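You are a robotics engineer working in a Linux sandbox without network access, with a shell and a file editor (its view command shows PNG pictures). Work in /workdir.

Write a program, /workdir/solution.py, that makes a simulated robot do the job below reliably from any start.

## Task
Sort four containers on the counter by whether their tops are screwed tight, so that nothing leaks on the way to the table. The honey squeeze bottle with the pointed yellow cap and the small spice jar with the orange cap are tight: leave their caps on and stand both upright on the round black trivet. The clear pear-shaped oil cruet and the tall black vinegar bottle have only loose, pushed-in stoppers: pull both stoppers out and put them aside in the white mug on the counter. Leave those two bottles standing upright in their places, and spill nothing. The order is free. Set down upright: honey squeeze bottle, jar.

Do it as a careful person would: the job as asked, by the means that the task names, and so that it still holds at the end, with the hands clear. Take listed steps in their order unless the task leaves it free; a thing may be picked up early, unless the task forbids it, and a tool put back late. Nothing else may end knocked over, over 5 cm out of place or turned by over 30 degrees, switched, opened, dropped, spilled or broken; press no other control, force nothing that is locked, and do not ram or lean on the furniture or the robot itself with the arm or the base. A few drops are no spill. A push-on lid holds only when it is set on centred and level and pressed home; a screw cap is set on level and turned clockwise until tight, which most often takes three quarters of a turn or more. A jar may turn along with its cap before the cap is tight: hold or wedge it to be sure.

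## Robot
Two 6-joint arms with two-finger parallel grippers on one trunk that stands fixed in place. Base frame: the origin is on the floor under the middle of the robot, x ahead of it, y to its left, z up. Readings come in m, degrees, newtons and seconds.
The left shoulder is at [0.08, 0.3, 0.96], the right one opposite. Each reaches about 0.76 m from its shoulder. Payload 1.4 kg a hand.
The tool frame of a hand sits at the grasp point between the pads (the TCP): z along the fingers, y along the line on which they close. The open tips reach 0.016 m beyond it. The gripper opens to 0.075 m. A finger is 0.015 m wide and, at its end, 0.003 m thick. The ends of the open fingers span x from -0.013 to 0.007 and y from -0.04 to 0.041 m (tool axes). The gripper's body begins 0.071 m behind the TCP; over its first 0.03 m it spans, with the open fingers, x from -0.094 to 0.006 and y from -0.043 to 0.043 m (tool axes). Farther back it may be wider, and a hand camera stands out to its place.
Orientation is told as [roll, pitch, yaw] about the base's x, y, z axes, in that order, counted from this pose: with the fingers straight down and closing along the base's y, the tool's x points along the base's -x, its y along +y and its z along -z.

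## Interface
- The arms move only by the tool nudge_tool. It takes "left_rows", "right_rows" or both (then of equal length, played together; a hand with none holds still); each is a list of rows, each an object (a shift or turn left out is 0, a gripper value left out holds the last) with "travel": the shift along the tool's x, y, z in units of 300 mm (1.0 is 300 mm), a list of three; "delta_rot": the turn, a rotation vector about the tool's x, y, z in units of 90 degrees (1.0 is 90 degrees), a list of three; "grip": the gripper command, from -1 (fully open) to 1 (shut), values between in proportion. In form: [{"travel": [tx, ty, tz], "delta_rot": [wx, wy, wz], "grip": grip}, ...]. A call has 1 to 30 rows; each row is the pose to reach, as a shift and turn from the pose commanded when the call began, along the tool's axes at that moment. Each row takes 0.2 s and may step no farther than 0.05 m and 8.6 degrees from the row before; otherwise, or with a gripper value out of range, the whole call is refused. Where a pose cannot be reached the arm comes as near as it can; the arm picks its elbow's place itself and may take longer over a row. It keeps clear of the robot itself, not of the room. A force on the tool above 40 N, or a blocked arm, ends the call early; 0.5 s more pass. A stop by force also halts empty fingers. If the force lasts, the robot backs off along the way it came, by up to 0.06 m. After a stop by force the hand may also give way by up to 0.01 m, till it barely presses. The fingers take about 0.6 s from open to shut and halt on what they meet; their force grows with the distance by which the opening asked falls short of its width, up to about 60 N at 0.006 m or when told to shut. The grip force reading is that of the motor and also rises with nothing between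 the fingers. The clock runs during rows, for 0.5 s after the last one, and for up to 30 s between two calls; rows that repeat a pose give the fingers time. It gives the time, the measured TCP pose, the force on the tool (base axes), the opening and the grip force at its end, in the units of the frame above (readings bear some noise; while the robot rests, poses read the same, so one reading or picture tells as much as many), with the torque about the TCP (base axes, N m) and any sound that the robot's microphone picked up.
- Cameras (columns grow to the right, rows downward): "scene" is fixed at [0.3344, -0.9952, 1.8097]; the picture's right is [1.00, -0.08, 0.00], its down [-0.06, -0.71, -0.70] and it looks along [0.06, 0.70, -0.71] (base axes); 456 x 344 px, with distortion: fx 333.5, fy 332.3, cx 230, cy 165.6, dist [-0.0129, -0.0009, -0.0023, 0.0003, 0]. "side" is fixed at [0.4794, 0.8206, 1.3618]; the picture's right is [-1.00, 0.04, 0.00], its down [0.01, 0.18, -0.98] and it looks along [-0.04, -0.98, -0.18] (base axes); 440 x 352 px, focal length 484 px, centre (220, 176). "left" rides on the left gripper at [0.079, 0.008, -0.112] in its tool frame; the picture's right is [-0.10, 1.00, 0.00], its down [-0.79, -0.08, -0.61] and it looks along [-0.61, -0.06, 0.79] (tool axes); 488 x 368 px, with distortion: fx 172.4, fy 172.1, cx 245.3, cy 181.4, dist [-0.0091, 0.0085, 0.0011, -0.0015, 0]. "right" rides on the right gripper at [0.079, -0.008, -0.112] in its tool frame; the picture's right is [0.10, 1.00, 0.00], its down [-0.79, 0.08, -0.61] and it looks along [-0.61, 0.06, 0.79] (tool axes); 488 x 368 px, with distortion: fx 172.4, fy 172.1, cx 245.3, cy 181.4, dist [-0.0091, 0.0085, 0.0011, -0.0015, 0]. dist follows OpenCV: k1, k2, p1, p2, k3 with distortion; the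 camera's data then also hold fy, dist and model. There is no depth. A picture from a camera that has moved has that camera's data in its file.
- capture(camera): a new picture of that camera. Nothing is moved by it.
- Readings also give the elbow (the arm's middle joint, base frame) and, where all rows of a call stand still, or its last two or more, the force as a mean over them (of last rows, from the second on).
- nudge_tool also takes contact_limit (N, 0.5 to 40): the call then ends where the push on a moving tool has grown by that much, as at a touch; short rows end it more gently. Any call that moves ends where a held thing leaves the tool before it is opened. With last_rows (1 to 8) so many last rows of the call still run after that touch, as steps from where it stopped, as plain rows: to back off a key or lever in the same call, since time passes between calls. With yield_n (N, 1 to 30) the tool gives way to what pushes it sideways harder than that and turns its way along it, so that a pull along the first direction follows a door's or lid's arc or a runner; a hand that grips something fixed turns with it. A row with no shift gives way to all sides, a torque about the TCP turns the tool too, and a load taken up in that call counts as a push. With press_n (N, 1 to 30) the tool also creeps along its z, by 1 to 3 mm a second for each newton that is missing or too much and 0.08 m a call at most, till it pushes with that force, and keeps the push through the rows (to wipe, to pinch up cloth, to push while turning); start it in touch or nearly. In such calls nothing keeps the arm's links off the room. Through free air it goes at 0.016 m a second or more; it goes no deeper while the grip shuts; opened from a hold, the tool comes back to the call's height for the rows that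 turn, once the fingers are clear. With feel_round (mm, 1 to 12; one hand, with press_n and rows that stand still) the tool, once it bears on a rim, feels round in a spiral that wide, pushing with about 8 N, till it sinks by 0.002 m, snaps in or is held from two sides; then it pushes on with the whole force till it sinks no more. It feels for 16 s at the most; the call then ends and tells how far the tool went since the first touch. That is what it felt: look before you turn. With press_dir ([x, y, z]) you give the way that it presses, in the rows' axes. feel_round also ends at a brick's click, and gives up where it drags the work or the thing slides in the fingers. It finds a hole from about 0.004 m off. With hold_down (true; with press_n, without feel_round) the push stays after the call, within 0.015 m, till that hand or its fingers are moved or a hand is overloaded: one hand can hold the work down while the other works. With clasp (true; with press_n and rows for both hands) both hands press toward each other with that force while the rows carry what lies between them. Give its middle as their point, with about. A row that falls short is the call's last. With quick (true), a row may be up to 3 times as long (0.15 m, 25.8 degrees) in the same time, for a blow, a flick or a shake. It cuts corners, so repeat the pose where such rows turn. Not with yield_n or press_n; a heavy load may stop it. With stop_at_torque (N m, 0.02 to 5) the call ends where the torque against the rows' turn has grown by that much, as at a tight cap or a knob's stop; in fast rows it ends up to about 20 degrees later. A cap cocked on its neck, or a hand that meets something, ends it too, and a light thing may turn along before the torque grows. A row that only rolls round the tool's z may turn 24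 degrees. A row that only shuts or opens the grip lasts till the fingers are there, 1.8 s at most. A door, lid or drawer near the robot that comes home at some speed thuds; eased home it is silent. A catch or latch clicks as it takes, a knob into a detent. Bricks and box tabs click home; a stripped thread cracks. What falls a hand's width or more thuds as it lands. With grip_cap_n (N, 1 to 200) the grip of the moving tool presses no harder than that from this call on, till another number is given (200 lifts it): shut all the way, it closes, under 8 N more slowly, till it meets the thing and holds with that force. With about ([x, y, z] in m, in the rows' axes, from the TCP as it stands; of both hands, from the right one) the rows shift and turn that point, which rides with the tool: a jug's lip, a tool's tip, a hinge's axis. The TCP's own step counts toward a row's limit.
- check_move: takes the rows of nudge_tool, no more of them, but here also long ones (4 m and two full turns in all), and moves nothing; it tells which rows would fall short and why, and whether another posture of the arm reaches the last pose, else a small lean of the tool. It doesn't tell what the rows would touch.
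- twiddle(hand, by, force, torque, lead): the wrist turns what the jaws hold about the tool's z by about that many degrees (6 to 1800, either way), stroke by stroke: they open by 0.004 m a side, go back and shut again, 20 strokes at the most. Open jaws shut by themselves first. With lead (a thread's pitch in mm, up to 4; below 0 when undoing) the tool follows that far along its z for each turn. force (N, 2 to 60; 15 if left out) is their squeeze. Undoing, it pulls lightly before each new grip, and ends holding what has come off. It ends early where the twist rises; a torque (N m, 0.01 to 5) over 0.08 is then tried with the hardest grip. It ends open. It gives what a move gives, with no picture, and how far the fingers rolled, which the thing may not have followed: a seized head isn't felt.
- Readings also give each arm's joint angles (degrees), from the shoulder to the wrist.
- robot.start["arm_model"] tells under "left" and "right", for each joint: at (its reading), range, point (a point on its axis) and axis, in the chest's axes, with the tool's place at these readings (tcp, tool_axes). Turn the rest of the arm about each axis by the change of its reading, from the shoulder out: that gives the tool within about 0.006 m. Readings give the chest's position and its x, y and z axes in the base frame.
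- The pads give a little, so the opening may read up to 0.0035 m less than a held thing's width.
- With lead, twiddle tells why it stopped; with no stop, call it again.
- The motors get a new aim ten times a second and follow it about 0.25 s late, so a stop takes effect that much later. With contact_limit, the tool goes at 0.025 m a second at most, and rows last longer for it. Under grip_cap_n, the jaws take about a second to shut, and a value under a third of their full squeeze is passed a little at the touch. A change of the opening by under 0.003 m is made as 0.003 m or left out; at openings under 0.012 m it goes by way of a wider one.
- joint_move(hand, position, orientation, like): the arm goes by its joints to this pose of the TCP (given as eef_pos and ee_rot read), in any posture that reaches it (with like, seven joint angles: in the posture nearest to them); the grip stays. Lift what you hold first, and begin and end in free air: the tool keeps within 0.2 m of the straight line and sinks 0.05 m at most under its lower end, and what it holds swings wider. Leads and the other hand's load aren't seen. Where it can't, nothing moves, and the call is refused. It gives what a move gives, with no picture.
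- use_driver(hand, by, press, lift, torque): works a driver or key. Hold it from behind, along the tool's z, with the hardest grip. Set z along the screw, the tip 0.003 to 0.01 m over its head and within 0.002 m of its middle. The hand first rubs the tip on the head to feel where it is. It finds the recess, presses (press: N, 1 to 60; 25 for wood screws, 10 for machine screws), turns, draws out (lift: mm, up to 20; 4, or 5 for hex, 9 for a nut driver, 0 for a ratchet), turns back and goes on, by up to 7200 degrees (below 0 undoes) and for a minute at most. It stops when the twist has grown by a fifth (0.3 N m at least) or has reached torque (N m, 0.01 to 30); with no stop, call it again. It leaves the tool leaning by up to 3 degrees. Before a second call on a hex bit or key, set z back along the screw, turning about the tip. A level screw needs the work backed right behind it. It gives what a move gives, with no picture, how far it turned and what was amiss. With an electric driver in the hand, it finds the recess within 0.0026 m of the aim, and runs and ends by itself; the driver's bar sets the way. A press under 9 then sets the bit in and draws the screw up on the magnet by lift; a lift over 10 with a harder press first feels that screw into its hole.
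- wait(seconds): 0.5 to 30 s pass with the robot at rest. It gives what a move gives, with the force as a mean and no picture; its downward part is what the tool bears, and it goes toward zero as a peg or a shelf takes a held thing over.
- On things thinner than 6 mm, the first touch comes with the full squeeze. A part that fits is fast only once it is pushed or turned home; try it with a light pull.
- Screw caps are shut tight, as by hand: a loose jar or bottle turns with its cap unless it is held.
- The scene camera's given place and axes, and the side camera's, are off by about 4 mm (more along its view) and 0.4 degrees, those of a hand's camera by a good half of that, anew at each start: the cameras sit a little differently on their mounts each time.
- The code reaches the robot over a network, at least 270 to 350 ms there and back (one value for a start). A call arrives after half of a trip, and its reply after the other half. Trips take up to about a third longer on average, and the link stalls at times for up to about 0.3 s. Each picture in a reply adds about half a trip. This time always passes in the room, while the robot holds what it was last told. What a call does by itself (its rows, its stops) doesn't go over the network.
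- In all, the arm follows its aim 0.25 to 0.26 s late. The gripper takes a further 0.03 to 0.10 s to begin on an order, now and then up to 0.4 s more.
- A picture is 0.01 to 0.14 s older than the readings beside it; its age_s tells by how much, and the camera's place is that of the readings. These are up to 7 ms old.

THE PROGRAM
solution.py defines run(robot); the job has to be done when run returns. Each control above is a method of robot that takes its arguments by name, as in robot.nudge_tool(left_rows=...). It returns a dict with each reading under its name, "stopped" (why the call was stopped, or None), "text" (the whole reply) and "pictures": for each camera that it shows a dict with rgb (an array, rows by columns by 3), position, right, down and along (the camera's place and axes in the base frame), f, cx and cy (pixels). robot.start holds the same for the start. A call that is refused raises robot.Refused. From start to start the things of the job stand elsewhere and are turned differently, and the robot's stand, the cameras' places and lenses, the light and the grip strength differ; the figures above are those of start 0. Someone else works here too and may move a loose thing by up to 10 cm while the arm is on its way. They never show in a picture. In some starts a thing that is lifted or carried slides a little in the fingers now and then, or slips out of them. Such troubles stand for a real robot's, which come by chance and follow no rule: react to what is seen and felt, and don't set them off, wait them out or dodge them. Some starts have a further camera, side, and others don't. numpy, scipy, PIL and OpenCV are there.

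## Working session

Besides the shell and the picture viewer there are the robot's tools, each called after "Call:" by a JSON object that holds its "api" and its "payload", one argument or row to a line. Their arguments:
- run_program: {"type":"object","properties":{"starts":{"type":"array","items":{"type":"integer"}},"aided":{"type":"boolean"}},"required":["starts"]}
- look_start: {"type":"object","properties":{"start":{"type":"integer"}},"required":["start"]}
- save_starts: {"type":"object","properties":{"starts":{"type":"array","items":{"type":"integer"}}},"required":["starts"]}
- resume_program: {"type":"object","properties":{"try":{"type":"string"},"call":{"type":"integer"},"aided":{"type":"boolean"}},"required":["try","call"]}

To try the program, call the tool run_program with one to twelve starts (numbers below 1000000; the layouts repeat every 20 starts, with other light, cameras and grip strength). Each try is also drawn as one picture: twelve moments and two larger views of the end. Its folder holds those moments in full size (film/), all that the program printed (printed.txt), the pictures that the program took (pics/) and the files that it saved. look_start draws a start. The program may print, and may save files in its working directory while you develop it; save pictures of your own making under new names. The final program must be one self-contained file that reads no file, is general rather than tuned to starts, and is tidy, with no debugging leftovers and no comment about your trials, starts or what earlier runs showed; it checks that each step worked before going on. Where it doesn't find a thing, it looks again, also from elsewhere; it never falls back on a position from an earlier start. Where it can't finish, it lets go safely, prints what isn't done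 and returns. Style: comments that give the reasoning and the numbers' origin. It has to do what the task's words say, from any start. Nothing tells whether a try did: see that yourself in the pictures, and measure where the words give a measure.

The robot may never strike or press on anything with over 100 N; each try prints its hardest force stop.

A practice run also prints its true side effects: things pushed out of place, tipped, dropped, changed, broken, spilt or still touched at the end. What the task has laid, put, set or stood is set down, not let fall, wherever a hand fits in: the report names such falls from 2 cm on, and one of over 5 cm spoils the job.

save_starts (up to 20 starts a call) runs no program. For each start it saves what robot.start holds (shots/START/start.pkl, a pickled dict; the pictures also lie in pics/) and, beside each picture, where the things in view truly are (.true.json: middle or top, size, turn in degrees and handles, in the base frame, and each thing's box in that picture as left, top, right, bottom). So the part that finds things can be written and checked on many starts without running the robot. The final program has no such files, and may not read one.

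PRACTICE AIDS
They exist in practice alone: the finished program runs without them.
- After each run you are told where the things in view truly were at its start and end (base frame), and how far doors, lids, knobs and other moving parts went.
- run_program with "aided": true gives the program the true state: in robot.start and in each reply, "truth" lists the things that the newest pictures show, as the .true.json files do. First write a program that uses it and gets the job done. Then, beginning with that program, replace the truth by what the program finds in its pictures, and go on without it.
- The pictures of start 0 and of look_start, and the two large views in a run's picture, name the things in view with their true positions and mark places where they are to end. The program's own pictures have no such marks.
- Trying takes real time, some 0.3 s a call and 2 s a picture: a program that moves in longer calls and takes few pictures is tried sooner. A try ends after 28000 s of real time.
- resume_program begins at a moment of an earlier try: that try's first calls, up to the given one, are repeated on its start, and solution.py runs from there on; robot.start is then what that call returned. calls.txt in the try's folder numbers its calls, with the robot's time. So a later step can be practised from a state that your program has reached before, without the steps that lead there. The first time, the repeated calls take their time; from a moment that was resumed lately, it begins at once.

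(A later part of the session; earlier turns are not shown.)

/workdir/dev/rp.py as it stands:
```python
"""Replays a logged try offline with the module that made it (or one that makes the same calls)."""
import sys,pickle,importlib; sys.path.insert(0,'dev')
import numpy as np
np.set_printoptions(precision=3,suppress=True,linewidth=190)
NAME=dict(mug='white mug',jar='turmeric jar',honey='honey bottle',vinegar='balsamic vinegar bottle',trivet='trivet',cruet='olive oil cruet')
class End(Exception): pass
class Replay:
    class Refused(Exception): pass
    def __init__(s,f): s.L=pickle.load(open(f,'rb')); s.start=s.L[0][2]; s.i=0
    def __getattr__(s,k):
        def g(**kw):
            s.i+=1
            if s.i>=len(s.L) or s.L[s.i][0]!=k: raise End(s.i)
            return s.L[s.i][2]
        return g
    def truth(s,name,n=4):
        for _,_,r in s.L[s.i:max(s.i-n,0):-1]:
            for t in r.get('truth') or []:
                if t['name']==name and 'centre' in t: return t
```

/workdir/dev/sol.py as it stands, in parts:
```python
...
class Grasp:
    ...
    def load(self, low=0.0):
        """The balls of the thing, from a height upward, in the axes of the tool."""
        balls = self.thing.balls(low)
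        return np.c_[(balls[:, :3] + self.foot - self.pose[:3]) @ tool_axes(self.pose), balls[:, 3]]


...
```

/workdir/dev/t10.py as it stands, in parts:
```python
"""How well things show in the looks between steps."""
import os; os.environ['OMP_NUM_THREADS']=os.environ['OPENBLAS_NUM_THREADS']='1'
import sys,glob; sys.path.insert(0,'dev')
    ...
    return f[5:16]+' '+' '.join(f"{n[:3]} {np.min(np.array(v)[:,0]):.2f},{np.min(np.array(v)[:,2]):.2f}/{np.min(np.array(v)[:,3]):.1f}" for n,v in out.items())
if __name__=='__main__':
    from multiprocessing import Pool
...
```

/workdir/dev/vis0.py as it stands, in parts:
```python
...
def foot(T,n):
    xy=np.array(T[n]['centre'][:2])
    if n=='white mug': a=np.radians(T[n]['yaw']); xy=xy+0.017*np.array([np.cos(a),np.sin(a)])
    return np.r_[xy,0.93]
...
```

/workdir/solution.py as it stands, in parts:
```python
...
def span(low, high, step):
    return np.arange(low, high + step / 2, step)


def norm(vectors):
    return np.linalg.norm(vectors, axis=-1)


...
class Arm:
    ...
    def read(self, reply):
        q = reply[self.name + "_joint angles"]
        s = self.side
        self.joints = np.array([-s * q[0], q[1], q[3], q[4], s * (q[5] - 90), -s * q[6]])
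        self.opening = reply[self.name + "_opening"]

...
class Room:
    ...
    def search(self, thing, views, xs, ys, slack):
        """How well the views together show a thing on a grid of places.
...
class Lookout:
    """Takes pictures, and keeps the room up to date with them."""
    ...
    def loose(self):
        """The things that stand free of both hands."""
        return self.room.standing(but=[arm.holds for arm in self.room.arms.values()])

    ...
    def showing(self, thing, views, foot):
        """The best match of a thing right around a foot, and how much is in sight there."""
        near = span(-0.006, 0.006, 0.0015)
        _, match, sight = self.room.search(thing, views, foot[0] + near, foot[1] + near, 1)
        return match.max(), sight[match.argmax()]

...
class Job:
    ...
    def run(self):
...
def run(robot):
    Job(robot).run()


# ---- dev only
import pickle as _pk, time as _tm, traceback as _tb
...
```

```bash
cd /workdir && cat runs/018_start24/trace.txt | cut -c1-190
```

```text
   grip[1] l 0 None -> 0.0
   grip[2] r 0 None -> 0.0
   move[6] l 1 [0.31 0.09 1.15] [ 0. 40.] miss [ 1.3 -2.8  2.5 -0.4 -0.3] w0.00 o0.0
   move[8] l 1 [0.29 0.3  1.18] [ 0. 48.] miss [ 0.9  0.8 -1.1 -0.1  0.2] w0.00 o0.0
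   move[9] r 1 [ 0.31 -0.09  1.15] [ 0. 40.] miss [-0.2  0.6  0.8  0.   0.3] w0.00 o0.0
   move[11] r 1 [ 0.29 -0.3   1.18] [ 0. 48.] miss [ 1.6  0.7 -1.2 -0.   0.1] w0.00 o0.0
survey mug [0,-2,0] jar [4,0,0] hon [2,-2,0] vin [2,1,0] tri [0,-5,0] cru [-1,2,0] edge 0.355 handle 100.0 94.0
[13] uncork vinegar bottle
[13] take l h140 y-41 p0 m21
   grip[14] l 0.069 None -> 0.0693
   move[15] l 1 [0.396 0.006 1.07 ] [-41.   0.] miss [-0.4 -0.7 -2.  -0.   0.1] w0.00 o69.3
   look[18]  mug [0,-1,0] jar [2,0,0] hon [1,-2,0] vin [1,1,0] tri [-1,-4,0] cru [-1,2,0]
   locate vinegar bottle [ 0.7 -0.8 -0.3]
   move[20] l 2 [ 0.456 -0.047  1.07 ] [-41.   0.] miss [-0.8 -0.6  0.7 -0.2 -0.2] w0.00 o69.3
   settle[20] [-0.8 -0.6  0.7 -0.2 -0.2]
   look[23] ['oil cruet'] mug [0,-2,0] jar [2,-1,0] hon [1,-2,0] vin [1,1,0] cru [-127,129,0]
PRINT Trouble with the vinegar bottle: the oil cruet stands elsewhere now.
[23] recover
[23] free_hand left
   move[26] l 3 [0.29 0.3  1.18] [ 0. 48.] miss [ 0.4  0.5  0.6 -0.2 -0.1] w0.00 o69.3
[26] free_hand right
[26] free_hand left
[26] free_hand right
[26] free_hand left
[26] free_hand right
   look[30] ['oil cruet'] mug [0,-2,0] jar [3,-1,0] hon [2,-2,0] vin [2,1,0] tri [0,-4,0] cru [0,2,0]
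[30] uncork oil cruet
[30] take l h115 y-27 p0 m25
   grip[31] l 0.075 None -> 0.075
   move[32] l 1 [0.358 0.203 1.045] [-27.   0.] miss [ 0.1 -0.  -0.9 -0.1  0.3] w0.00 o75.0
   look[35]  mug [0,-2,0] jar [2,-1,0] hon [2,-3,0] vin [1,0,0] tri [0,-4,0] cru [1,2,0]
   locate oil cruet [ 1.5 -1.8 -0.3]
   move[37] l 2 [0.431 0.165 1.045] [-27.   0.] miss [ 0.6  0.5 -1.4 -0.1  0.1] w0.00 o75.0
   settle[37] [ 0.6  0.5 -1.4 -0.1  0.1]
   look[40]  mug [-1,-2,0] jar [2,-1,0] hon [1,-3,0] vin [1,0,0] tri [0,-5,0] cru [0,2,0]
   locate oil cruet [-3.1  1.   2.5]
   settle[43] [ 0.1  0.7  0.  -0.  -0. ]
   grip[44] l 0 45 -> 0.0435
[44] pull oil cruet left r h228 y67 p16 m24
   grip[45] r 0.06 None -> 0.0597
   move[46] r 1 [0.394 0.1   1.158] [67. 16.] miss [-0.8  0.2  0.9  0.1 -0.1] w0.00 o59.7
   look[49]  mug [0,-2,0] jar [3,-1,0] hon [2,-3,0] vin [2,0,0] cru [2,3,0] TILT1
   locate oil cruet [-3.8  0.4  1.2]
   move[51] r 2 [0.422 0.174 1.159] [67. 16.] miss [ 1.2 -1.4  2.   0.1 -0.3] w0.00 o59.7
   settle[52] [-0.8  0.6  1.2 -0.1 -0.2]
   look[55]  mug [0,-2,0] jar [3,-1,0] hon [2,-3,0] vin [1,0,0] cru [1,3,0]
   locate oil cruet [-5.4 -1.2  1.8]
   settle[55] [ 0.5  2.3  0.3 -0.1 -0.1]
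   grip[56] r 0 60 -> 0.0237
  !! 57 ['heard: pop', 'stops so far: 1', 'stopped in row 4 (right hand): the arm was blocked; the commanded pose is now the measured one']
  !! 58 ['stops so far: 1']
PRINT Trouble with the oil cruet: stopped in row 4 (right hand): the arm was blocked; the commanded pose is now the measured one.
[58] recover
[58] free_hand left
[58] stand_down left
  !! 59 ['stops so far: 1']
   move[59] l 1 [0.426 0.17  1.048] [-27.   0.] miss [-0.8 -0.7 -0.2 -0.1  0.1] w-1.00 o43.5
  !! 60 ['stops so far: 1']
[60] let_go left
  !! 61 ['stops so far: 1']
   grip[61] l 0.075 None -> 0.075
   look[64]  mug [0,-2,0] jar [3,-1,0] hon [2,-3,0] vin [2,0,0] cru [0,2,0]
  !! 65 ['stops so far: 1']
  !! 66 ['stops so far: 1']
   move[66] l 2 [0.29 0.3  1.18] [ 0. 48.] miss [ 1.5 -0.1 -1.5  0.5  0.6] w0.00 o75.0
[66] free_hand right
[66] free_hand left
[66] free_hand right
[66] free_hand left
[66] free_hand right
   look[70]  mug [0,-2,0] jar [3,-1,0] hon [2,-3,0] vin [1,0,0] cru [0,2,0]
[70] stow oil cruet's stopper
[70] release right  
  !! 71 ['stops so far: 1']
  !! 72 ['stops so far: 1']
  !! 73 ['stops so far: 1']
  !! 74 ['stops so far: 1']
  !! 75 ['stops so far: 1']
   move[75] r 5 [ 0.407 -0.19   1.082] [18. 45.] miss [ 0.7  0.1 -5.4  0.6  0.1] w0.00 o23.7
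   look[78]  mug [0,-2,0] jar [3,0,0] hon [2,-3,0] vin [2,1,0] tri [0,-4,0] cru [0,3,0]
   locate mug [ 1.7 -0.6  0.3]
  !! 79 ['stops so far: 1']
   move[79] r 1 [ 0.409 -0.19   1.042] [18. 45.] miss [ 2.1 -0.7 -4.3 -0.3  0.1] w0.00 o23.7
  !! 80 ['stops so far: 1']
  !! 81 ['stops so far: 1']
  !! 82 ['stops so far: 1']
   settle[82] [-0.5 -0.8 -0.6 -0.2  0.3]
  !! 83 ['heard: thud', 'stops so far: 1']
   grip[83] r 0.036 None -> 0.0357
  !! 84 ['stops so far: 1']
   move[84] r 1 [ 0.407 -0.19   1.082] [18. 45.] miss [ 1.8 -0.2 -4.7 -0.1  0.4] w0.00 o35.7
  !! 85 ['stops so far: 1']
   move[85] r 1 [ 0.29 -0.3   1.18] [ 0. 48.] miss [ 1.1  2.1 -3.2  0.5  0.2] w0.00 o35.7
   look[89]  mug [0,-2,0] jar [2,-1,0] hon [1,-3,0] vin [1,1,0] tri [0,-5,0] cru [0,3,0]
[89] deliver honey bottle
[89] take r h70 y7 p22 m21
  !! 90 ['stops so far: 1']
   grip[90] r 0.069 None -> 0.0687
  !! 91 ['stops so far: 1']
   move[91] r 1 [ 0.482 -0.311  1.   ] [ 7. 22.] miss [ 1.4 -0.1 -3.2  0.3  0.2] w0.00 o68.7
   look[94] ['mug'] mug [-99,-24,0] jar [2,-1,0] hon [1,-3,0] vin [1,0,0] tri [-1,-4,0] cru [0,3,0]
PRINT Trouble with the honey bottle: the mug stands elsewhere now.
[94] recover
[94] free_hand left
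[94] free_hand right
  !! 95 ['stops so far: 1']
   move[95] r 1 [ 0.29 -0.3   1.18] [ 0. 48.] miss [ 3.   0.8 -4.7 -0.1  0.2] w0.00 o68.7
[95] free_hand left
[95] free_hand right
[95] free_hand left
[95] free_hand right
   look[99] ['mug'] mug [-1,-2,0] jar [2,-1,0] hon [1,-3,0] vin [1,0,0] tri [0,-5,0] cru [1,2,0]
[99] deliver spice jar
[99] take r h97 y53 p30 m15
  !! 100 ['stops so far: 1']
   grip[100] r 0.063 None -> 0.0627
  !! 101 ['stops so far: 1']
   move[101] r 1 [ 0.551 -0.13   1.027] [53. 30.] miss [ 1.8 -0.  -0.8 -0.1 -0.3] w0.00 o62.7
   look[104]  mug [-1,-2,0] jar [2,-1,0] hon [1,-3,0] vin [0,0,0] cru [1,2,0]
   locate spice jar [0.4 2.  1.1]
  !! 105 ['stops so far: 1']
  !! 106 ['stops so far: 1']
   move[106] r 2 [ 0.6   -0.064  1.028] [53. 30.] miss [-0.1  0.1 -2.7 -0.1  0.1] w0.00 o62.7
  !! 107 ['stops so far: 1']
   settle[107] [ 0.5  0.5  0.5 -0.1  0.1]
   look[110]  mug [-2,-2,0] jar [1,-2,0] hon [0,-3,0] vin [0,-1,0] cru [0,0,0]
   locate spice jar [-0.3  0.7 -0.2]
  !! 111 ['stops so far: 1']
   settle[111] [ 1.7  1.8 -0.1  0.1  0.3]
  !! 112 ['stops so far: 1']
   grip[112] r 0 25 -> 0.0375
[112] carry right r h97 y-29 p30 m16
  !! 113 ['stops so far: 1']
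   move[113] r 1 [ 0.598 -0.066  1.075] [53. 30.] miss [ 0.7  0.8 -3.2  0.1  0.2] w1.00 o37.5
  !! 114 ['stops so far: 1']
   move[114] r 1 [ 0.48  -0.292  1.075] [13. 30.] miss [-0.1  1.3 -7.4 -0.   1. ] w1.00 o37.5
  !! 115 ['stops so far: 1']
   move[115] r 1 [ 0.48  -0.292  1.075] [13. 30.] miss [ 1.5  1.6 -4.2  0.1  0.4] w1.68 o37.5
  !! 116 ['stops so far: 1']
   move[116] r 1 [ 0.499 -0.399  1.075] [-4. 30.] miss [ 2.9 -0.1 -0.8 -0.6 -0.8] w1.68 o37.5
  !! 117 ['stops so far: 1']
   move[117] r 1 [ 0.525 -0.554  1.075] [-29.  30.] miss [ 0.8 -0.4 -0.5 -0.2 -0.5] w1.68 o37.5
   look[120]  mug [-1,-2,0] jar [5,-5,1] TILT1 hon [0,-3,0] vin [0,-1,0] tri [2,-5,0] cru [-1,0,0]
  !! 121 ['stops so far: 1']
   move[121] r 1 [ 0.525 -0.554  1.045] [-29.  30.] miss [ 2.8 -1.1  1.5 -0.1 -1.3] w1.68 o37.5
[121] stand_down right
  !! 122 ['stops so far: 1']
   move[122] r 1 [ 0.528 -0.555  1.047] [-29.  30.] miss [-1.3  1.7 -2.2  0.1  0.3] w-1.00 o37.5
  !! 123 ['stops so far: 1']
[123] let_go right 
  !! 124 ['stops so far: 1']
   grip[124] r 0.063 None -> 0.0633
  !! 125 ['stops so far: 1']
   move[125] r 1 [ 0.455 -0.516  1.045] [-29.  30.] miss [ 1.5  0.7 -7.9  0.   0.7] w0.00 o63.3
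   look[128]  mug [-1,-1,0] jar [1,-2,0] hon [0,-3,0] vin [0,-1,0] tri [-1,0,0] cru [-1,0,0]
  !! 129 ['stops so far: 1']
   move[129] r 1 [ 0.29 -0.3   1.18] [ 0. 48.] miss [ 2.8  1.  -4.3 -0.2  0.4] w0.00 o63.3
   look[133]  mug [-1,-2,0] jar [1,-2,0] hon [1,-3,0] vin [0,-1,0] tri [-1,0,0] cru [0,0,0]
[133] uncork vinegar bottle
[133] take r h140 y33 p0 m21
  !! 134 ['stops so far: 1']
   grip[134] r 0.069 None -> 0.0693
  !! 135 ['stops so far: 1']
   move[135] r 1 [ 0.388 -0.084  1.07 ] [33.  0.] miss [ 1.1  1.3 -5.4  0.2  0.4] w0.00 o69.3
   look[138]  mug [0,-2,0] jar [1,-3,0] hon [1,-3,0] vin [1,-1,0] cru [0,1,0]
   locate vinegar bottle [ 1.2  0.6 -0.4]
  !! 139 ['stops so far: 1']
  !! 140 ['stops so far: 1']
   move[140] r 2 [ 0.457 -0.04   1.07 ] [33.  0.] miss [ 1.4  1.4 -3.3  0.2 -0.1] w0.00 o69.3
  !! 141 ['stops so far: 1']
  !! 142 ['stops so far: 1']
  !! 143 ['stops so far: 1']
   settle[143] [ 0.  -0.4  1.1 -0.1  0.1]
   look[146]  mug [0,-2,0] jar [1,-2,0] hon [1,-2,0] vin [1,0,0] cru [-1,1,0]
   locate vinegar bottle [ 2.7  1.6 -1.2]
  !! 147 ['stops so far: 1']
  !! 148 ['stops so far: 1']
  !! 149 ['stops so far: 1']
   settle[149] [ 0.1  0.5 -0.4  0.4 -0.1]
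  !! 150 ['stops so far: 1']
   grip[150] r 0 45 -> 0.0468
[150] pull vinegar bottle right l h257 y-64 p16 m24
  !! 151 ['stops so far: 1']
   grip[151] l 0.06 None -> 0.06
  !! 152 ['stops so far: 1']
   move[152] l 1 [0.417 0.024 1.187] [-64.  16.] miss [-1.  -1.1 -1.9  0.2  0.5] w0.00 o60.0
   look[155]  mug [0,-2,0] jar [1,-2,0] hon [1,-2,0] vin [0,0,0] cru [-1,1,0]
   locate vinegar bottle [-1.1 -0.6 -0.3]
  !! 156 ['stops so far: 1']
  !! 157 ['stops so far: 1']
   move[157] l 2 [ 0.451 -0.048  1.187] [-64.  16.] miss [ 0.  -1.  -1.6 -0.3  0.1] w0.00 o60.0
   settle[157] [ 0.  -1.  -1.6 -0.3  0.1]
   look[160]  mug [0,-2,0] jar [1,-2,0] hon [1,-2,0] vin [0,0,0] cru [-1,1,0]
   locate vinegar bottle [-1.7  0.2  0.1]
  !! 161 ['stops so far: 1']
   settle[161] [ 1.  -1.  -1.5  0.1  0.2]
  !! 162 ['stops so far: 1']
   grip[162] l 0 60 -> 0.0258
  !! 163 ['stops so far: 1']
  !! 164 ['stops so far: 1']
  !! 165 ['stops so far: 1']
  !! 166 ['stops so far: 1']
  !! 167 ['heard: pop', 'stops so far: 1']
  !! 168 ['stops so far: 1']
[168] let_go right 
  !! 169 ['stops so far: 1']
   grip[169] r 0.069 None -> 0.0687
  !! 170 ['stops so far: 1']
   move[170] r 1 [ 0.391 -0.082  1.069] [33.  0.] miss [ 1.1  1.8 -3.9  0.2  0.1] w0.00 o68.7
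   look[173]  mug [0,-2,0] jar [1,-3,0] hon [1,-3,0] vin [1,-1,0] cru [0,1,0]
  !! 174 ['stops so far: 1']
   move[174] r 1 [ 0.29 -0.3   1.18] [ 0. 48.] miss [ 3.8 -0.1 -4.6  0.2  0.3] w0.00 o68.7
   look[178]  mug [0,-2,0] jar [1,-3,0] hon [1,-2,0] vin [0,0,0] tri [-1,-2,0] cru [-1,2,0]
[178] stow vinegar bottle's stopper
[178] release left  
  !! 179 ['stops so far: 1']
   move[179] l 1 [ 0.41  -0.185  1.082] [-54.  25.] miss [-3.2  0.7 -1.5 -0.3  0.1] w0.00 o26.1
   look[182]  mug [-1,-3,0] jar [0,-3,0] hon [1,-3,0] vin [0,-1,0] tri [-1,-3,0] cru [-1,1,0]
   locate mug [ 0.4 -2.3  0.2]
  !! 183 ['stops so far: 1']
   move[183] l 1 [ 0.41  -0.189  1.042] [-54.  25.] miss [ 0.2  0.5 -2.2 -0.1  0.2] w0.00 o26.1
   settle[183] [ 0.2  0.5 -2.2 -0.1  0.2]
  !! 184 ['stops so far: 1']
   grip[184] l 0.036 None -> 0.036
  !! 185 ['stops so far: 1']
   move[185] l 1 [ 0.41  -0.185  1.082] [-54.  25.] miss [-0.  -0.2 -2.3 -0.   0.3] w0.00 o36.0
  !! 186 ['stops so far: 1']
   move[186] l 1 [0.29 0.3  1.18] [ 0. 48.] miss [ 1.9  0.1 -1.6 -0.2  0.5] w0.00 o36.0
   look[190]  mug [0,-3,0] jar [1,-3,0] hon [1,-3,0] vin [1,-1,0] tri [-1,-2,0] cru [0,2,0]
[190] deliver honey bottle
[190] take r h70 y7 p22 m21
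  !! 191 ['stops so far: 1']
   grip[191] r 0.069 None -> 0.0687
  !! 192 ['stops so far: 1']
   move[192] r 1 [ 0.482 -0.311  1.   ] [ 7. 22.] miss [ 0.4  1.1 -4.3  0.1  0.3] w0.00 o68.7
   look[195]  mug [-1,-3,0] jar [1,-3,0] hon [1,-3,0] vin [1,-1,0] tri [-1,-2,0] cru [0,1,0]
   locate honey bottle [-1.1 -0.7  0.8]
  !! 196 ['stops so far: 1']
  !! 197 ['stops so far: 1']
   move[197] r 2 [ 0.56  -0.302  1.001] [ 7. 22.] miss [ 1.4  0.8 -3.8  0.   0. ] w0.00 o68.7
  !! 198 ['stops so far: 1']
  !! 199 ['stops so far: 1']
  !! 200 ['stops so far: 1']
  !! 201 ['stops so far: 1']
   settle[201] [-1.1 -0.5 -1.3 -0.1  0.1]
   look[204]  mug [-1,-3,0] jar [0,-3,0] hon [1,-3,0] vin [1,-1,0] tri [-1,-2,0] cru [0,1,0]
   locate honey bottle [ 0.1 -0.4  0. ]
   settle[204] [-2.3 -0.7 -0.6 -0.1  0.1]
  !! 205 ['stops so far: 1']
   grip[205] r 0 15 -> 0.0477
[205] carry right r h70 y-28 p22 m21
  !! 206 ['stops so far: 1']
   move[206] r 1 [ 0.561 -0.302  1.048] [ 7. 22.] miss [ 0.8  0.5 -7.8  0.   0.5] w1.30 o47.7
  !! 207 ['stops so far: 1']
   move[207] r 1 [ 0.561 -0.302  1.048] [ 7. 22.] miss [ 1.1  0.7 -2.6 -0.  -0.2] w1.86 o47.7
  !! 208 ['stops so far: 1']
   move[208] r 1 [ 0.518 -0.396  1.048] [-8. 22.] miss [ 2.7 -0.6 -2.  -0.2 -0.6] w1.86 o47.7
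  !! 209 ['stops so far: 1']
   move[209] r 1 [ 0.462 -0.517  1.048] [-28.  22.] miss [ 3.6 -0.3  0.4  0.1 -0.8] w1.86 o47.7
   look[212]  mug [0,-2,0] jar [1,-3,0] hon [-1,-3,0] TILT1 vin [1,0,0] tri [-1,-2,0] cru [0,2,0]
  !! 213 ['stops so far: 1']
   move[213] r 1 [ 0.462 -0.517  1.018] [-28.  22.] miss [ 3.5  0.9  2.3  0.2 -1.2] w1.86 o47.7
[213] stand_down right
  !! 214 ['stops so far: 1']
   move[214] r 1 [ 0.466 -0.516  1.02 ] [-28.  22.] miss [-0.1  1.  -3.3 -0.1 -0. ] w-1.00 o47.7
  !! 215 ['stops so far: 1']
[215] let_go right 
  !! 216 ['stops so far: 1']
   grip[216] r 0.069 None -> 0.0687
  !! 217 ['stops so far: 1']
   move[217] r 1 [ 0.392 -0.479  1.018] [-28.  22.] miss [ 1.9  0.6 -1.8  0.2 -0.1] w0.00 o68.7
   look[220]  mug [0,-3,0] jar [1,-3,0] hon [0,-3,0] vin [1,-1,0] tri [0,-2,0] cru [0,1,0]
  !! 221 ['stops so far: 1']
   move[221] r 1 [ 0.29 -0.3   1.18] [ 0. 48.] miss [ 1.7  1.  -5.2  0.   0.4] w0.00 o68.7
   look[225]  mug [-1,-2,0] jar [1,-3,0] hon [0,-3,0] vin [1,-1,0] tri [-1,-2,0] cru [0,1,0]
PRINT Done.
calls 226 real 768 cpu 57
```

```bash
cd /workdir && grep -n -B14 -A14 "PRINT Trouble" runs/018_start23/trace.txt | cut -c1-190
```

```text
92-   move[107] l 1 [0.578 0.271 1.047] [-3.  0.] miss [-0.8  0.9  1.1  0.1 -0.1] w4.40 o43.2
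93-[107] stand_down left
94-   move[108] l 1 [0.577 0.272 1.048] [-3.  0.] miss [-0.3 -0.9 -3.  -0.1  0.5] w-1.00 o43.2
95-[109] let_go left 
96-   grip[110] l 0.075 None -> 0.075
97-   move[111] l 1 [0.498 0.276 1.046] [-3.  0.] miss [-0.  -0.4 -1.3  0.   0.3] w0.00 o75.0
98-   look[114]  mug [3,-6,0] jar [5,-7,0] hon [4,-6,0] vin [3,-3,0] tri [1,-6,0] cru [6,0,0]
99-   move[115] l 1 [0.29 0.3  1.18] [ 0. 48.] miss [ 0.4 -0.4 -0.7 -0.1  0.3] w0.00 o75.0
100-   look[119]  mug [2,-7,0] jar [5,-7,0] hon [4,-7,0] vin [3,-4,0] tri [1,-7,0] cru [5,-2,0]
101-[119] deliver honey bottle
102-[119] take r h70 y33 p22 m20
103-   grip[120] r 0.069 None -> 0.0685
104-   move[121] r 1 [ 0.518 -0.314  1.   ] [33. 22.] miss [-0.1 -1.4  0.8 -0.2 -0.1] w0.00 o68.5
105-   look[124] ['spice jar'] mug [2,-6,0] jar [1,-7,0] hon [3,-6,0] vin [2,-4,0] tri [0,-5,0] cru [4,-2,0]
106:PRINT Trouble with the honey bottle: the spice jar stands elsewhere now.
107-[124] recover
108-[124] free_hand left
109-[124] free_hand right
110-   move[125] r 1 [ 0.29 -0.3   1.18] [ 0. 48.] miss [ 0.1 -0.5 -0.9 -0.   0. ] w0.00 o68.5
111-[125] free_hand left
112-[125] free_hand right
113-[125] free_hand left
114-[125] free_hand right
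115-   look[129]  mug [1,-7,0] jar [2,-6,0] hon [3,-7,0] vin [2,-5,0] tri [-2,-5,0] cru [5,-3,0]
116-[129] deliver spice jar
117-[129] take r h58 y-30 p46 m19
118-   grip[130] r 0.063 None -> 0.0625
119-   move[132] r 2 [ 0.51  -0.122  0.988] [-30.  46.] miss [ 0.4 -1.3 -0.2 -0.3  0. ] w0.00 o62.5
120-   look[135]  mug [1,-6,0] jar [1,-6,0] hon [2,-6,0] vin [2,-3,0] cru [4,-1,0]
```

```bash
cd /workdir && python - <<'E'
import pickle,numpy as np
L=pickle.load(open('runs/018_start24/log.pkl','rb'))
for i in (56,57,58):
    k,kw,r=L[i]; print(i,k,{a:[(np.round(x.get('travel',0),3).tolist(),np.round(x.get('delta_rot',0),3).tolist()) for x in b] if isinstance(b,list) else b for a,b in kw.items()}); print(r['text'])
E
ls runs/018_start24/pics | head -40; ls runs/018_start24/film
```

```text
56 nudge_tool {'right_rows': [(0, 0), (0, 0), (0, 0)], 'grip_cap_n': 60}
time: 110.4
left_eef_pos: [0.4197, 0.164, 1.0532]
left_ee_rot: [-106.9, -85.7, 78.6]
left_contact_force: [1.2, 0.3, -0.2]
left_mean force: [2.26, -0.32, 0.13]
left_moment: [0.02, 0.05, -0.06]
left_opening: 0.0435
left_grip_force: 40.9
left_joint angles: [14.2, -22.0, 0.0, 152.4, -41.7, 75.9, 4.4]
left_elbow: [-0.016, 0.3191, 1.2049]
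right_eef_pos: [0.4178, 0.1803, 1.1772]
right_ee_rot: [-13.9, -76.9, 81.3]
right_contact_force: [-0.4, -2.2, -0.4]
right_mean force: [-1.18, -2.37, -0.62]
right_moment: [0.02, 0.0, 0.02]
right_opening: 0.0237
right_grip_force: 59.8
right_joint angles: [49.1, 26.9, 0.0, 58.8, 17.6, 72.6, -7.3]
right_elbow: [0.151, -0.195, 1.195]
right joints allow a turn about the tool's z of: [120.0, -110.0]
chest position: [0.0001, 0.0, 0.96]
chest axes: [[1.0, 0.0, 0.0], [0.0, 1.0, 0.0], [0.0, 0.0, 1.0]]
57 nudge_tool {'left_rows': [([0.077, 0.005, -0.012], [-0.005, 0.049, -0.013]), ([0.152, 0.008, -0.029], [-0.01, 0.098, -0.027]), ([0.152, 0.008, -0.029], [-0.01, 0.098, -0.027]), ([0.152, 0.008, -0.029], [-0.01, 0.098, -0.027])], 'right_rows': [([-0.122, -0.011, -0.03], [0.008, -0.068, -0.023]), ([-0.243, -0.018, -0.072], [0.017, -0.137, -0.046]), ([-0.243, -0.018, -0.072], [0.017, -0.137, -0.046]), ([-0.243, -0.018, -0.072], [0.017, -0.137, -0.046])]}
time: 112.5
left_eef_pos: [0.4204, 0.1655, 1.053]
left_ee_rot: [-105.9, -85.4, 78.1]
left_contact_force: [-0.2, -0.1, 0.5]
left_mean force: [0.17, -0.21, 5.69]
left_moment: [-0.02, 0.0, 0.04]
left_opening: 0.0435
left_grip_force: 39.7
left_joint angles: [14.1, -22.0, 0.0, 152.4, -41.7, 76.3, 4.7]
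left_elbow: [-0.016, 0.3191, 1.2049]
right_eef_pos: [0.4204, 0.1791, 1.1978]
right_ee_rot: [-23.9, -79.6, 90.7]
right_contact_force: [0.2, -0.3, 0.4]
right_mean force: [-0.86, -0.52, -5.36]
right_moment: [0.0, 0.03, -0.01]
right_opening: 0.0237
right_grip_force: 59.8
right_joint angles: [48.8, 26.3, 0.0, 57.8, 15.9, 72.6, -7.3]
right_elbow: [0.1499, -0.1971, 1.1969]
left joints allow a turn about the tool's z of: [120.0, -110.0]
right joints allow a turn about the tool's z of: [120.0, -110.0]
chest position: [0.0001, 0.0, 0.96]
chest axes: [[1.0, 0.0, 0.0], [0.0, 1.0, 0.0], [0.0, 0.0, 1.0]]
heard: pop
stops so far: 1
stopped in row 4 (right hand): the arm was blocked; the commanded pose is now the measured one
58 nudge_tool {'left_rows': [([0.0, 0.0, 0.0], [0.0, 0.0, 0.0]), ([0.0, 0.0, 0.0], [0.0, 0.0, 0.0]), ([0.0, 0.0, 0.0], [0.0, 0.0, 0.0]), ([0.0, 0.0, 0.0], [0.0, 0.0, 0.0])], 'right_rows': [([0.0, 0.0, 0.0], [0.0, 0.0, 0.0]), ([0.0, 0.0, 0.0], [0.0, 0.0, 0.0]), ([0.0, 0.0, 0.0], [0.0, 0.0, 0.0]), ([0.0, 0.0, 0.0], [0.0, 0.0, 0.0])]}
time: 114.2
left_eef_pos: [0.4204, 0.1655, 1.0529]
left_ee_rot: [-105.8, -85.4, 78.0]
left_contact_force: [0.2, -0.1, 1.0]
left_mean force: [0.63, -0.18, -0.19]
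left_moment: [-0.01, 0.0, 0.0]
left_opening: 0.0435
left_grip_force: 40.3
left_joint angles: [14.1, -22.0, 0.0, 152.4, -41.7, 76.3, 4.7]
left_elbow: [-0.016, 0.3191, 1.2049]
right_eef_pos: [0.4204, 0.1792, 1.1976]
right_ee_rot: [-23.8, -79.6, 90.6]
right_contact_force: [-1.1, -0.1, 1.0]
right_mean force: [-0.13, -0.04, 0.48]
right_moment: [-0.02, 0.01, -0.02]
right_opening: 0.0237
right_grip_force: 59.8
right_joint angles: [48.8, 26.3, 0.0, 57.8, 15.9, 72.6, -7.3]
right_elbow: [0.1499, -0.1971, 1.1969]
left joints allow a turn about the tool's z of: [120.0, -110.0]
right joints allow a turn about the tool's z of: [120.0, -110.0]
chest position: [0.0001, 0.0, 0.96]
chest axes: [[1.0, 0.0, 0.0], [0.0, 1.0, 0.0], [0.0, 0.0, 1.0]]
stops so far: 1
000_left.json
000_left.png
000_right.json
000_right.png
000_scene.json
000_scene.png
000_side.json
000_side.png
005_left.json
005_left.png
006_right.json
006_right.png
008_left.json
008_left.png
013_right.json
013_right.png
015_scene.json
015_scene.png
016_side.json
016_side.png
021_left.json
021_left.png
022_scene.json
022_scene.png
023_side.json
023_side.png
027_left.json
027_left.png
028_scene.json
028_scene.png
029_side.json
029_side.png
034_left.json
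034_left.png
035_right.json
035_right.png
036_scene.json
036_scene.png
037_side.json
037_side.png
00_0s.png
01_44s.png
02_73s.png
03_99s.png
04_129s.png
05_170s.png
06_215s.png
07_258s.png
08_312s.png
09_342s.png
10_381s.png
11_402s.png
```

View /workdir/runs/018_start24/film.png

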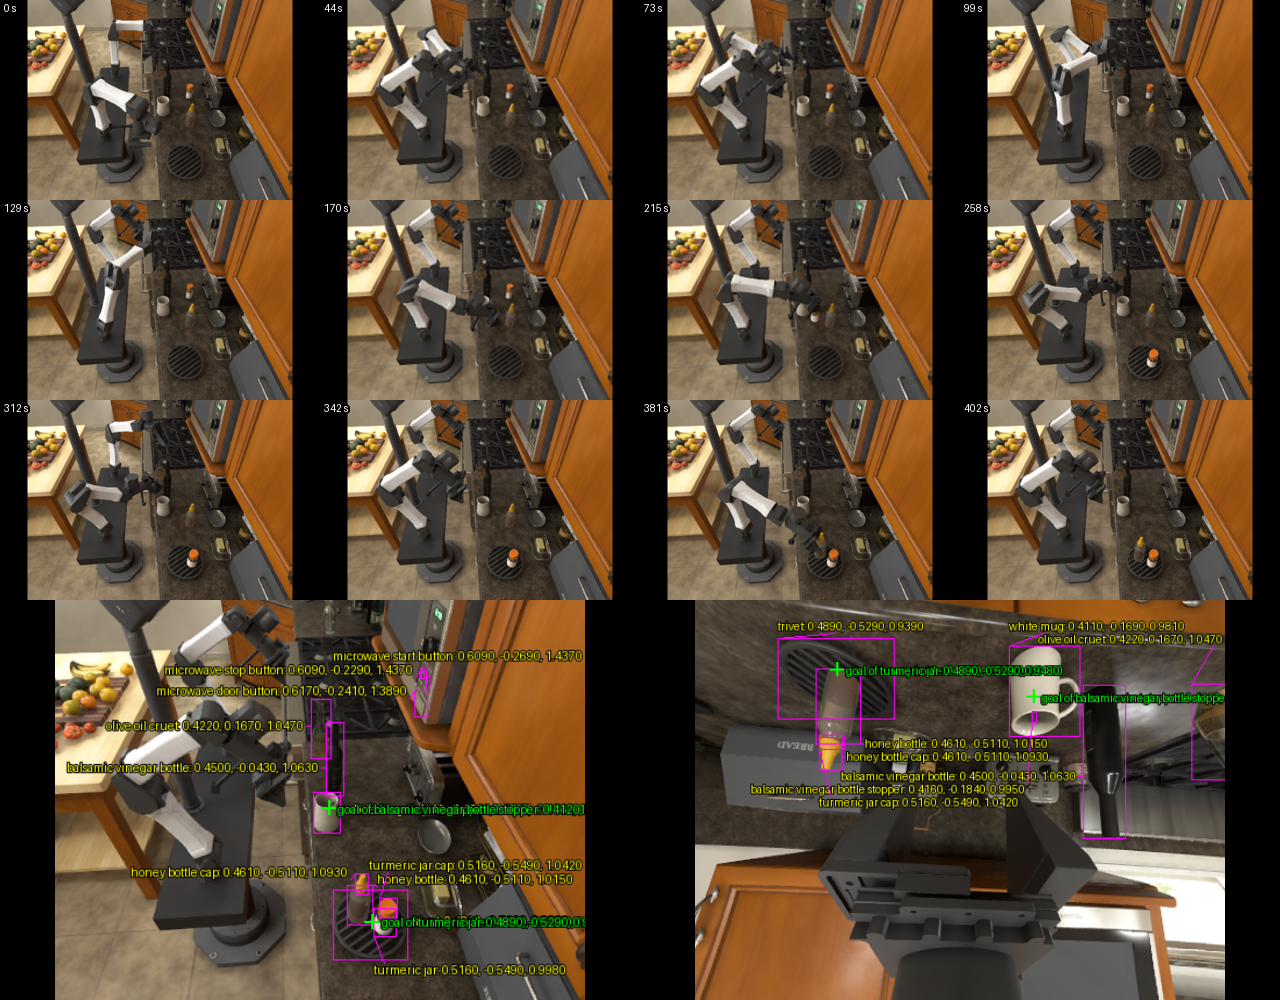

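```bash
cd /workdir && grep -l "blocked" runs/*/trace.txt; cat > dev/pl.py <<'E'
import pickle,numpy as np,glob,sys
for f in sorted(sum([glob.glob(f'runs/{a}*/log.pkl') for a in sys.argv[1:]],[])):
    L=pickle.load(open(f,'rb')); out=[]
    for i,(k,kw,r) in enumerate(L):
        if k=='nudge_tool' and kw.get('grip_cap_n')==60:
            h='left' if 'left_rows' in kw else 'right'; z0=r[h+'_eef_pos'][2]; s=[]
            for k2,kw2,r2 in L[i+1:i+16]:
                if k2!='nudge_tool' or len(kw2)<2: break
                s.append(f"{(r2[h+'_eef_pos'][2]-z0)*1000:.0f}/{r2.get(h+'_mean force',[0,0,0])[2]:.1f}"+('P' if 'pop' in r2['text'] else '')+('B' if r2['stopped'] else ''))
            out.append(h[0]+f" o{r[h+'_opening']*1000:.1f} "+' '.join(s))
    print(f[5:16],' | '.join(out))
E
python dev/pl.py 016 017 018
```

```text
runs/018_start24/trace.txt
016_start10 r o26.0 3/-6.4 4/-8.7 89/1.9P 90/0.0 | r o23.7 2/-4.7 91/1.3P 89/0.0
016_start11 r o25.5 4/-9.4 5/-12.4 7/-13.4 8/-8.9 212/-0.5P 206/0.0 | r o24.1 4/-4.6 4/-11.5 105/1.0P 105/0.0
016_start14 r o25.6 3/-2.3 4/-7.5 103/-2.2P 101/0.0 | r o23.9 54/-1.4P 53/0.0
016_start15 r o26.0 2/-11.0 4/-3.6 5/-15.0 124/-0.8P 129/0.0
016_start16 l o26.0 3/-2.1 3/-10.8 90/-1.2P 89/0.0 | r o24.1 4/-4.3 105/-2.7P 98/0.0
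016_start19 r o26.1 3/-8.1 4/-7.4 5/-6.0 116/-3.1P 115/0.0 | r o21.7 4/-9.6 95/2.6P 103/0.0
016_start9/ r o26.2 3/-4.9 5/-8.6 5/-10.3 150/-4.2P 150/0.0 | r o23.7 3/-2.9 5/-4.1 128/-0.7P 127/0.0
017_start13 r o25.9 4/-9.0 5/-7.0 6/-9.0 135/-0.8P 136/0.0 | r o23.3 56/2.3P 51/0.0
017_start15 r o26.0 3/-2.2 4/-14.9 5/-5.8 130/-1.9P 132/0.0 | r o24.0 65/-3.7P 64/0.0
017_start17 l o26.2 3/-6.2 4/-3.2 5/-6.2 5/-14.5 136/0.1P 136/0.0 | r o24.4 3/-5.9 80/0.1P 78/0.0
017_start19 r o26.1 3/-1.6 4/-3.0 5/-7.5 130/1.8P 129/0.0 | l o23.8 3/-1.3 49/-1.2P 50/0.0
017_start20 r o25.8 2/-2.4 2/-9.3 3/-6.0 111/0.6P 111/0.0 | r o22.8 3/-8.9 94/-0.1P 91/0.0
017_start21 l o26.2 2/-8.4 42/-2.9P 42/0.0 | r o23.7 2/-6.9 59/-1.1P 59/0.0
017_start22 r o26.6 4/-8.6 5/-10.8 6/-10.0 7/-16.9 214/-4.1P 210/0.0 | r o24.7 4/-2.5 94/-7.8P 94/0.0
017_start23 r o26.0 3/-0.3 4/-5.0 5/-9.4 129/-0.1P 129/0.0 | r o24.3 4/-2.7 97/-1.2P 97/0.0
018_start11 r o26.3 5/-2.5 6/-6.5 7/-10.2 8/-17.1 199/-1.4P 195/0.0 | r o23.7 3/-7.2 82/-2.5P 85/0.0
018_start12 r o25.9 3/-9.1 4/-4.8 5/-10.2 111/-0.7P 113/0.0 | r o22.9 3/-6.2 83/-1.9P 86/0.0
018_start17 l o26.0 3/-6.0 4/0.6 4/-12.7 6/-6.5 6/-7.9 138/-1.2P 137/0.0 | r o24.0 34/-1.5P 77/-1.1 76/0.0
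018_start18 l o25.8 2/-7.7 2/-6.0 3/-12.0 95/0.5P 94/0.0 | r o23.9 53/-3.4P 45/0.0
018_start23 r o26.2 4/-0.2 4/-0.0 5/-5.1 6/-8.1 160/-0.8P 156/0.0 | r o23.5 60/-0.1P 56/0.0
018_start24 r o23.7 21/-5.4PB 20/0.5 | l o25.8 3/-4.1 3/-6.6 4/-5.2 5/-11.4 135/-0.7P 134/0.0
018_start25 l o26.3 2/-7.2 2/-9.1 3/-10.2 92/-2.8P 93/0.0 | r o24.2 4/-2.7 113/-0.1P 113/0.0
018_start26 r o26.0 2/-8.4 3/-11.1 3/-12.2 98/-0.0P 97/0.0 | r o23.6 2/-5.8 83/-1.1P 84/0.0
```

```bash
cd /workdir && cat > dev/fo.py <<'E'
"""Replays tries with their own solution.py and lists what follow() saw."""
import os; os.environ['OMP_NUM_THREADS']=os.environ['OPENBLAS_NUM_THREADS']='1'
import sys,glob,types; sys.path.insert(0,'dev')
from rp import *
def one(d):
    src=open(d+'/solution.py').read().split('# ---- dev only')[0]
    S=types.ModuleType('S'); sys.modules['S']=S; exec(compile(src,'S','exec'),S.__dict__)
    R=Replay(d+'/log.pkl'); out=[]; f0=S.Lookout.follow
    def follow(self,views):
        room=self.room
        for thing in self.loose():
            around=S.span(-0.13,0.13,0.004)
            feet,match,_=room.search(thing,views,thing.foot[0]+around,thing.foot[1]+around,1)
            far=S.norm(feet-thing.foot)
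            here,sight=self.showing(thing,views,thing.foot)
            row=[d[5:],R.i,thing.name,len(views),here,sight]
            for m in (far>0.012,(far>0.025)&(far<0.115)&(feet[:,0]>room.edge+thing.radius-0.01)):
                best=feet[np.where(m,match,-1).argmax()]
                row+=[*self.showing(thing,views,best),float(S.norm(best-thing.foot))]
            out.append(row)
        return f0(self,views)
    S.Lookout.follow=follow
    try: S.run(R)
    except End as e: print(d,'END',e)
    return out
if __name__=='__main__':
    from multiprocessing import Pool
    import pickle
    F=sorted(sum([glob.glob(f'runs/{a}') for a in sys.argv[1:]],[]))
    rows=sum(Pool(2,maxtasksperchild=1).map(one,F,1),[]); pickle.dump(rows,open('dev/fo.pkl','wb'))
E
time python dev/fo.py '018_*'
```

```text
Done.
Trouble with the oil cruet: stopped in row 9 (left hand): the held thing left the tool; the commanded pose is now the measured one.
Done.
Done.
Done.
Trouble with the honey bottle: the spice jar stands elsewhere now.
Done.
Trouble with the vinegar bottle: the oil cruet stands elsewhere now.
Trouble with the oil cruet: stopped in row 4 (right hand): the arm was blocked; the commanded pose is now the measured one.
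Trouble with the honey bottle: the mug stands elsewhere now.
Done.
Done.
Trouble with the spice jar: stopped in row 13 (right hand): the held thing left the tool; the commanded pose is now the measured one.
Done.
real	4m49.458s
user	9m6.112s
sys	0m2.028s
```

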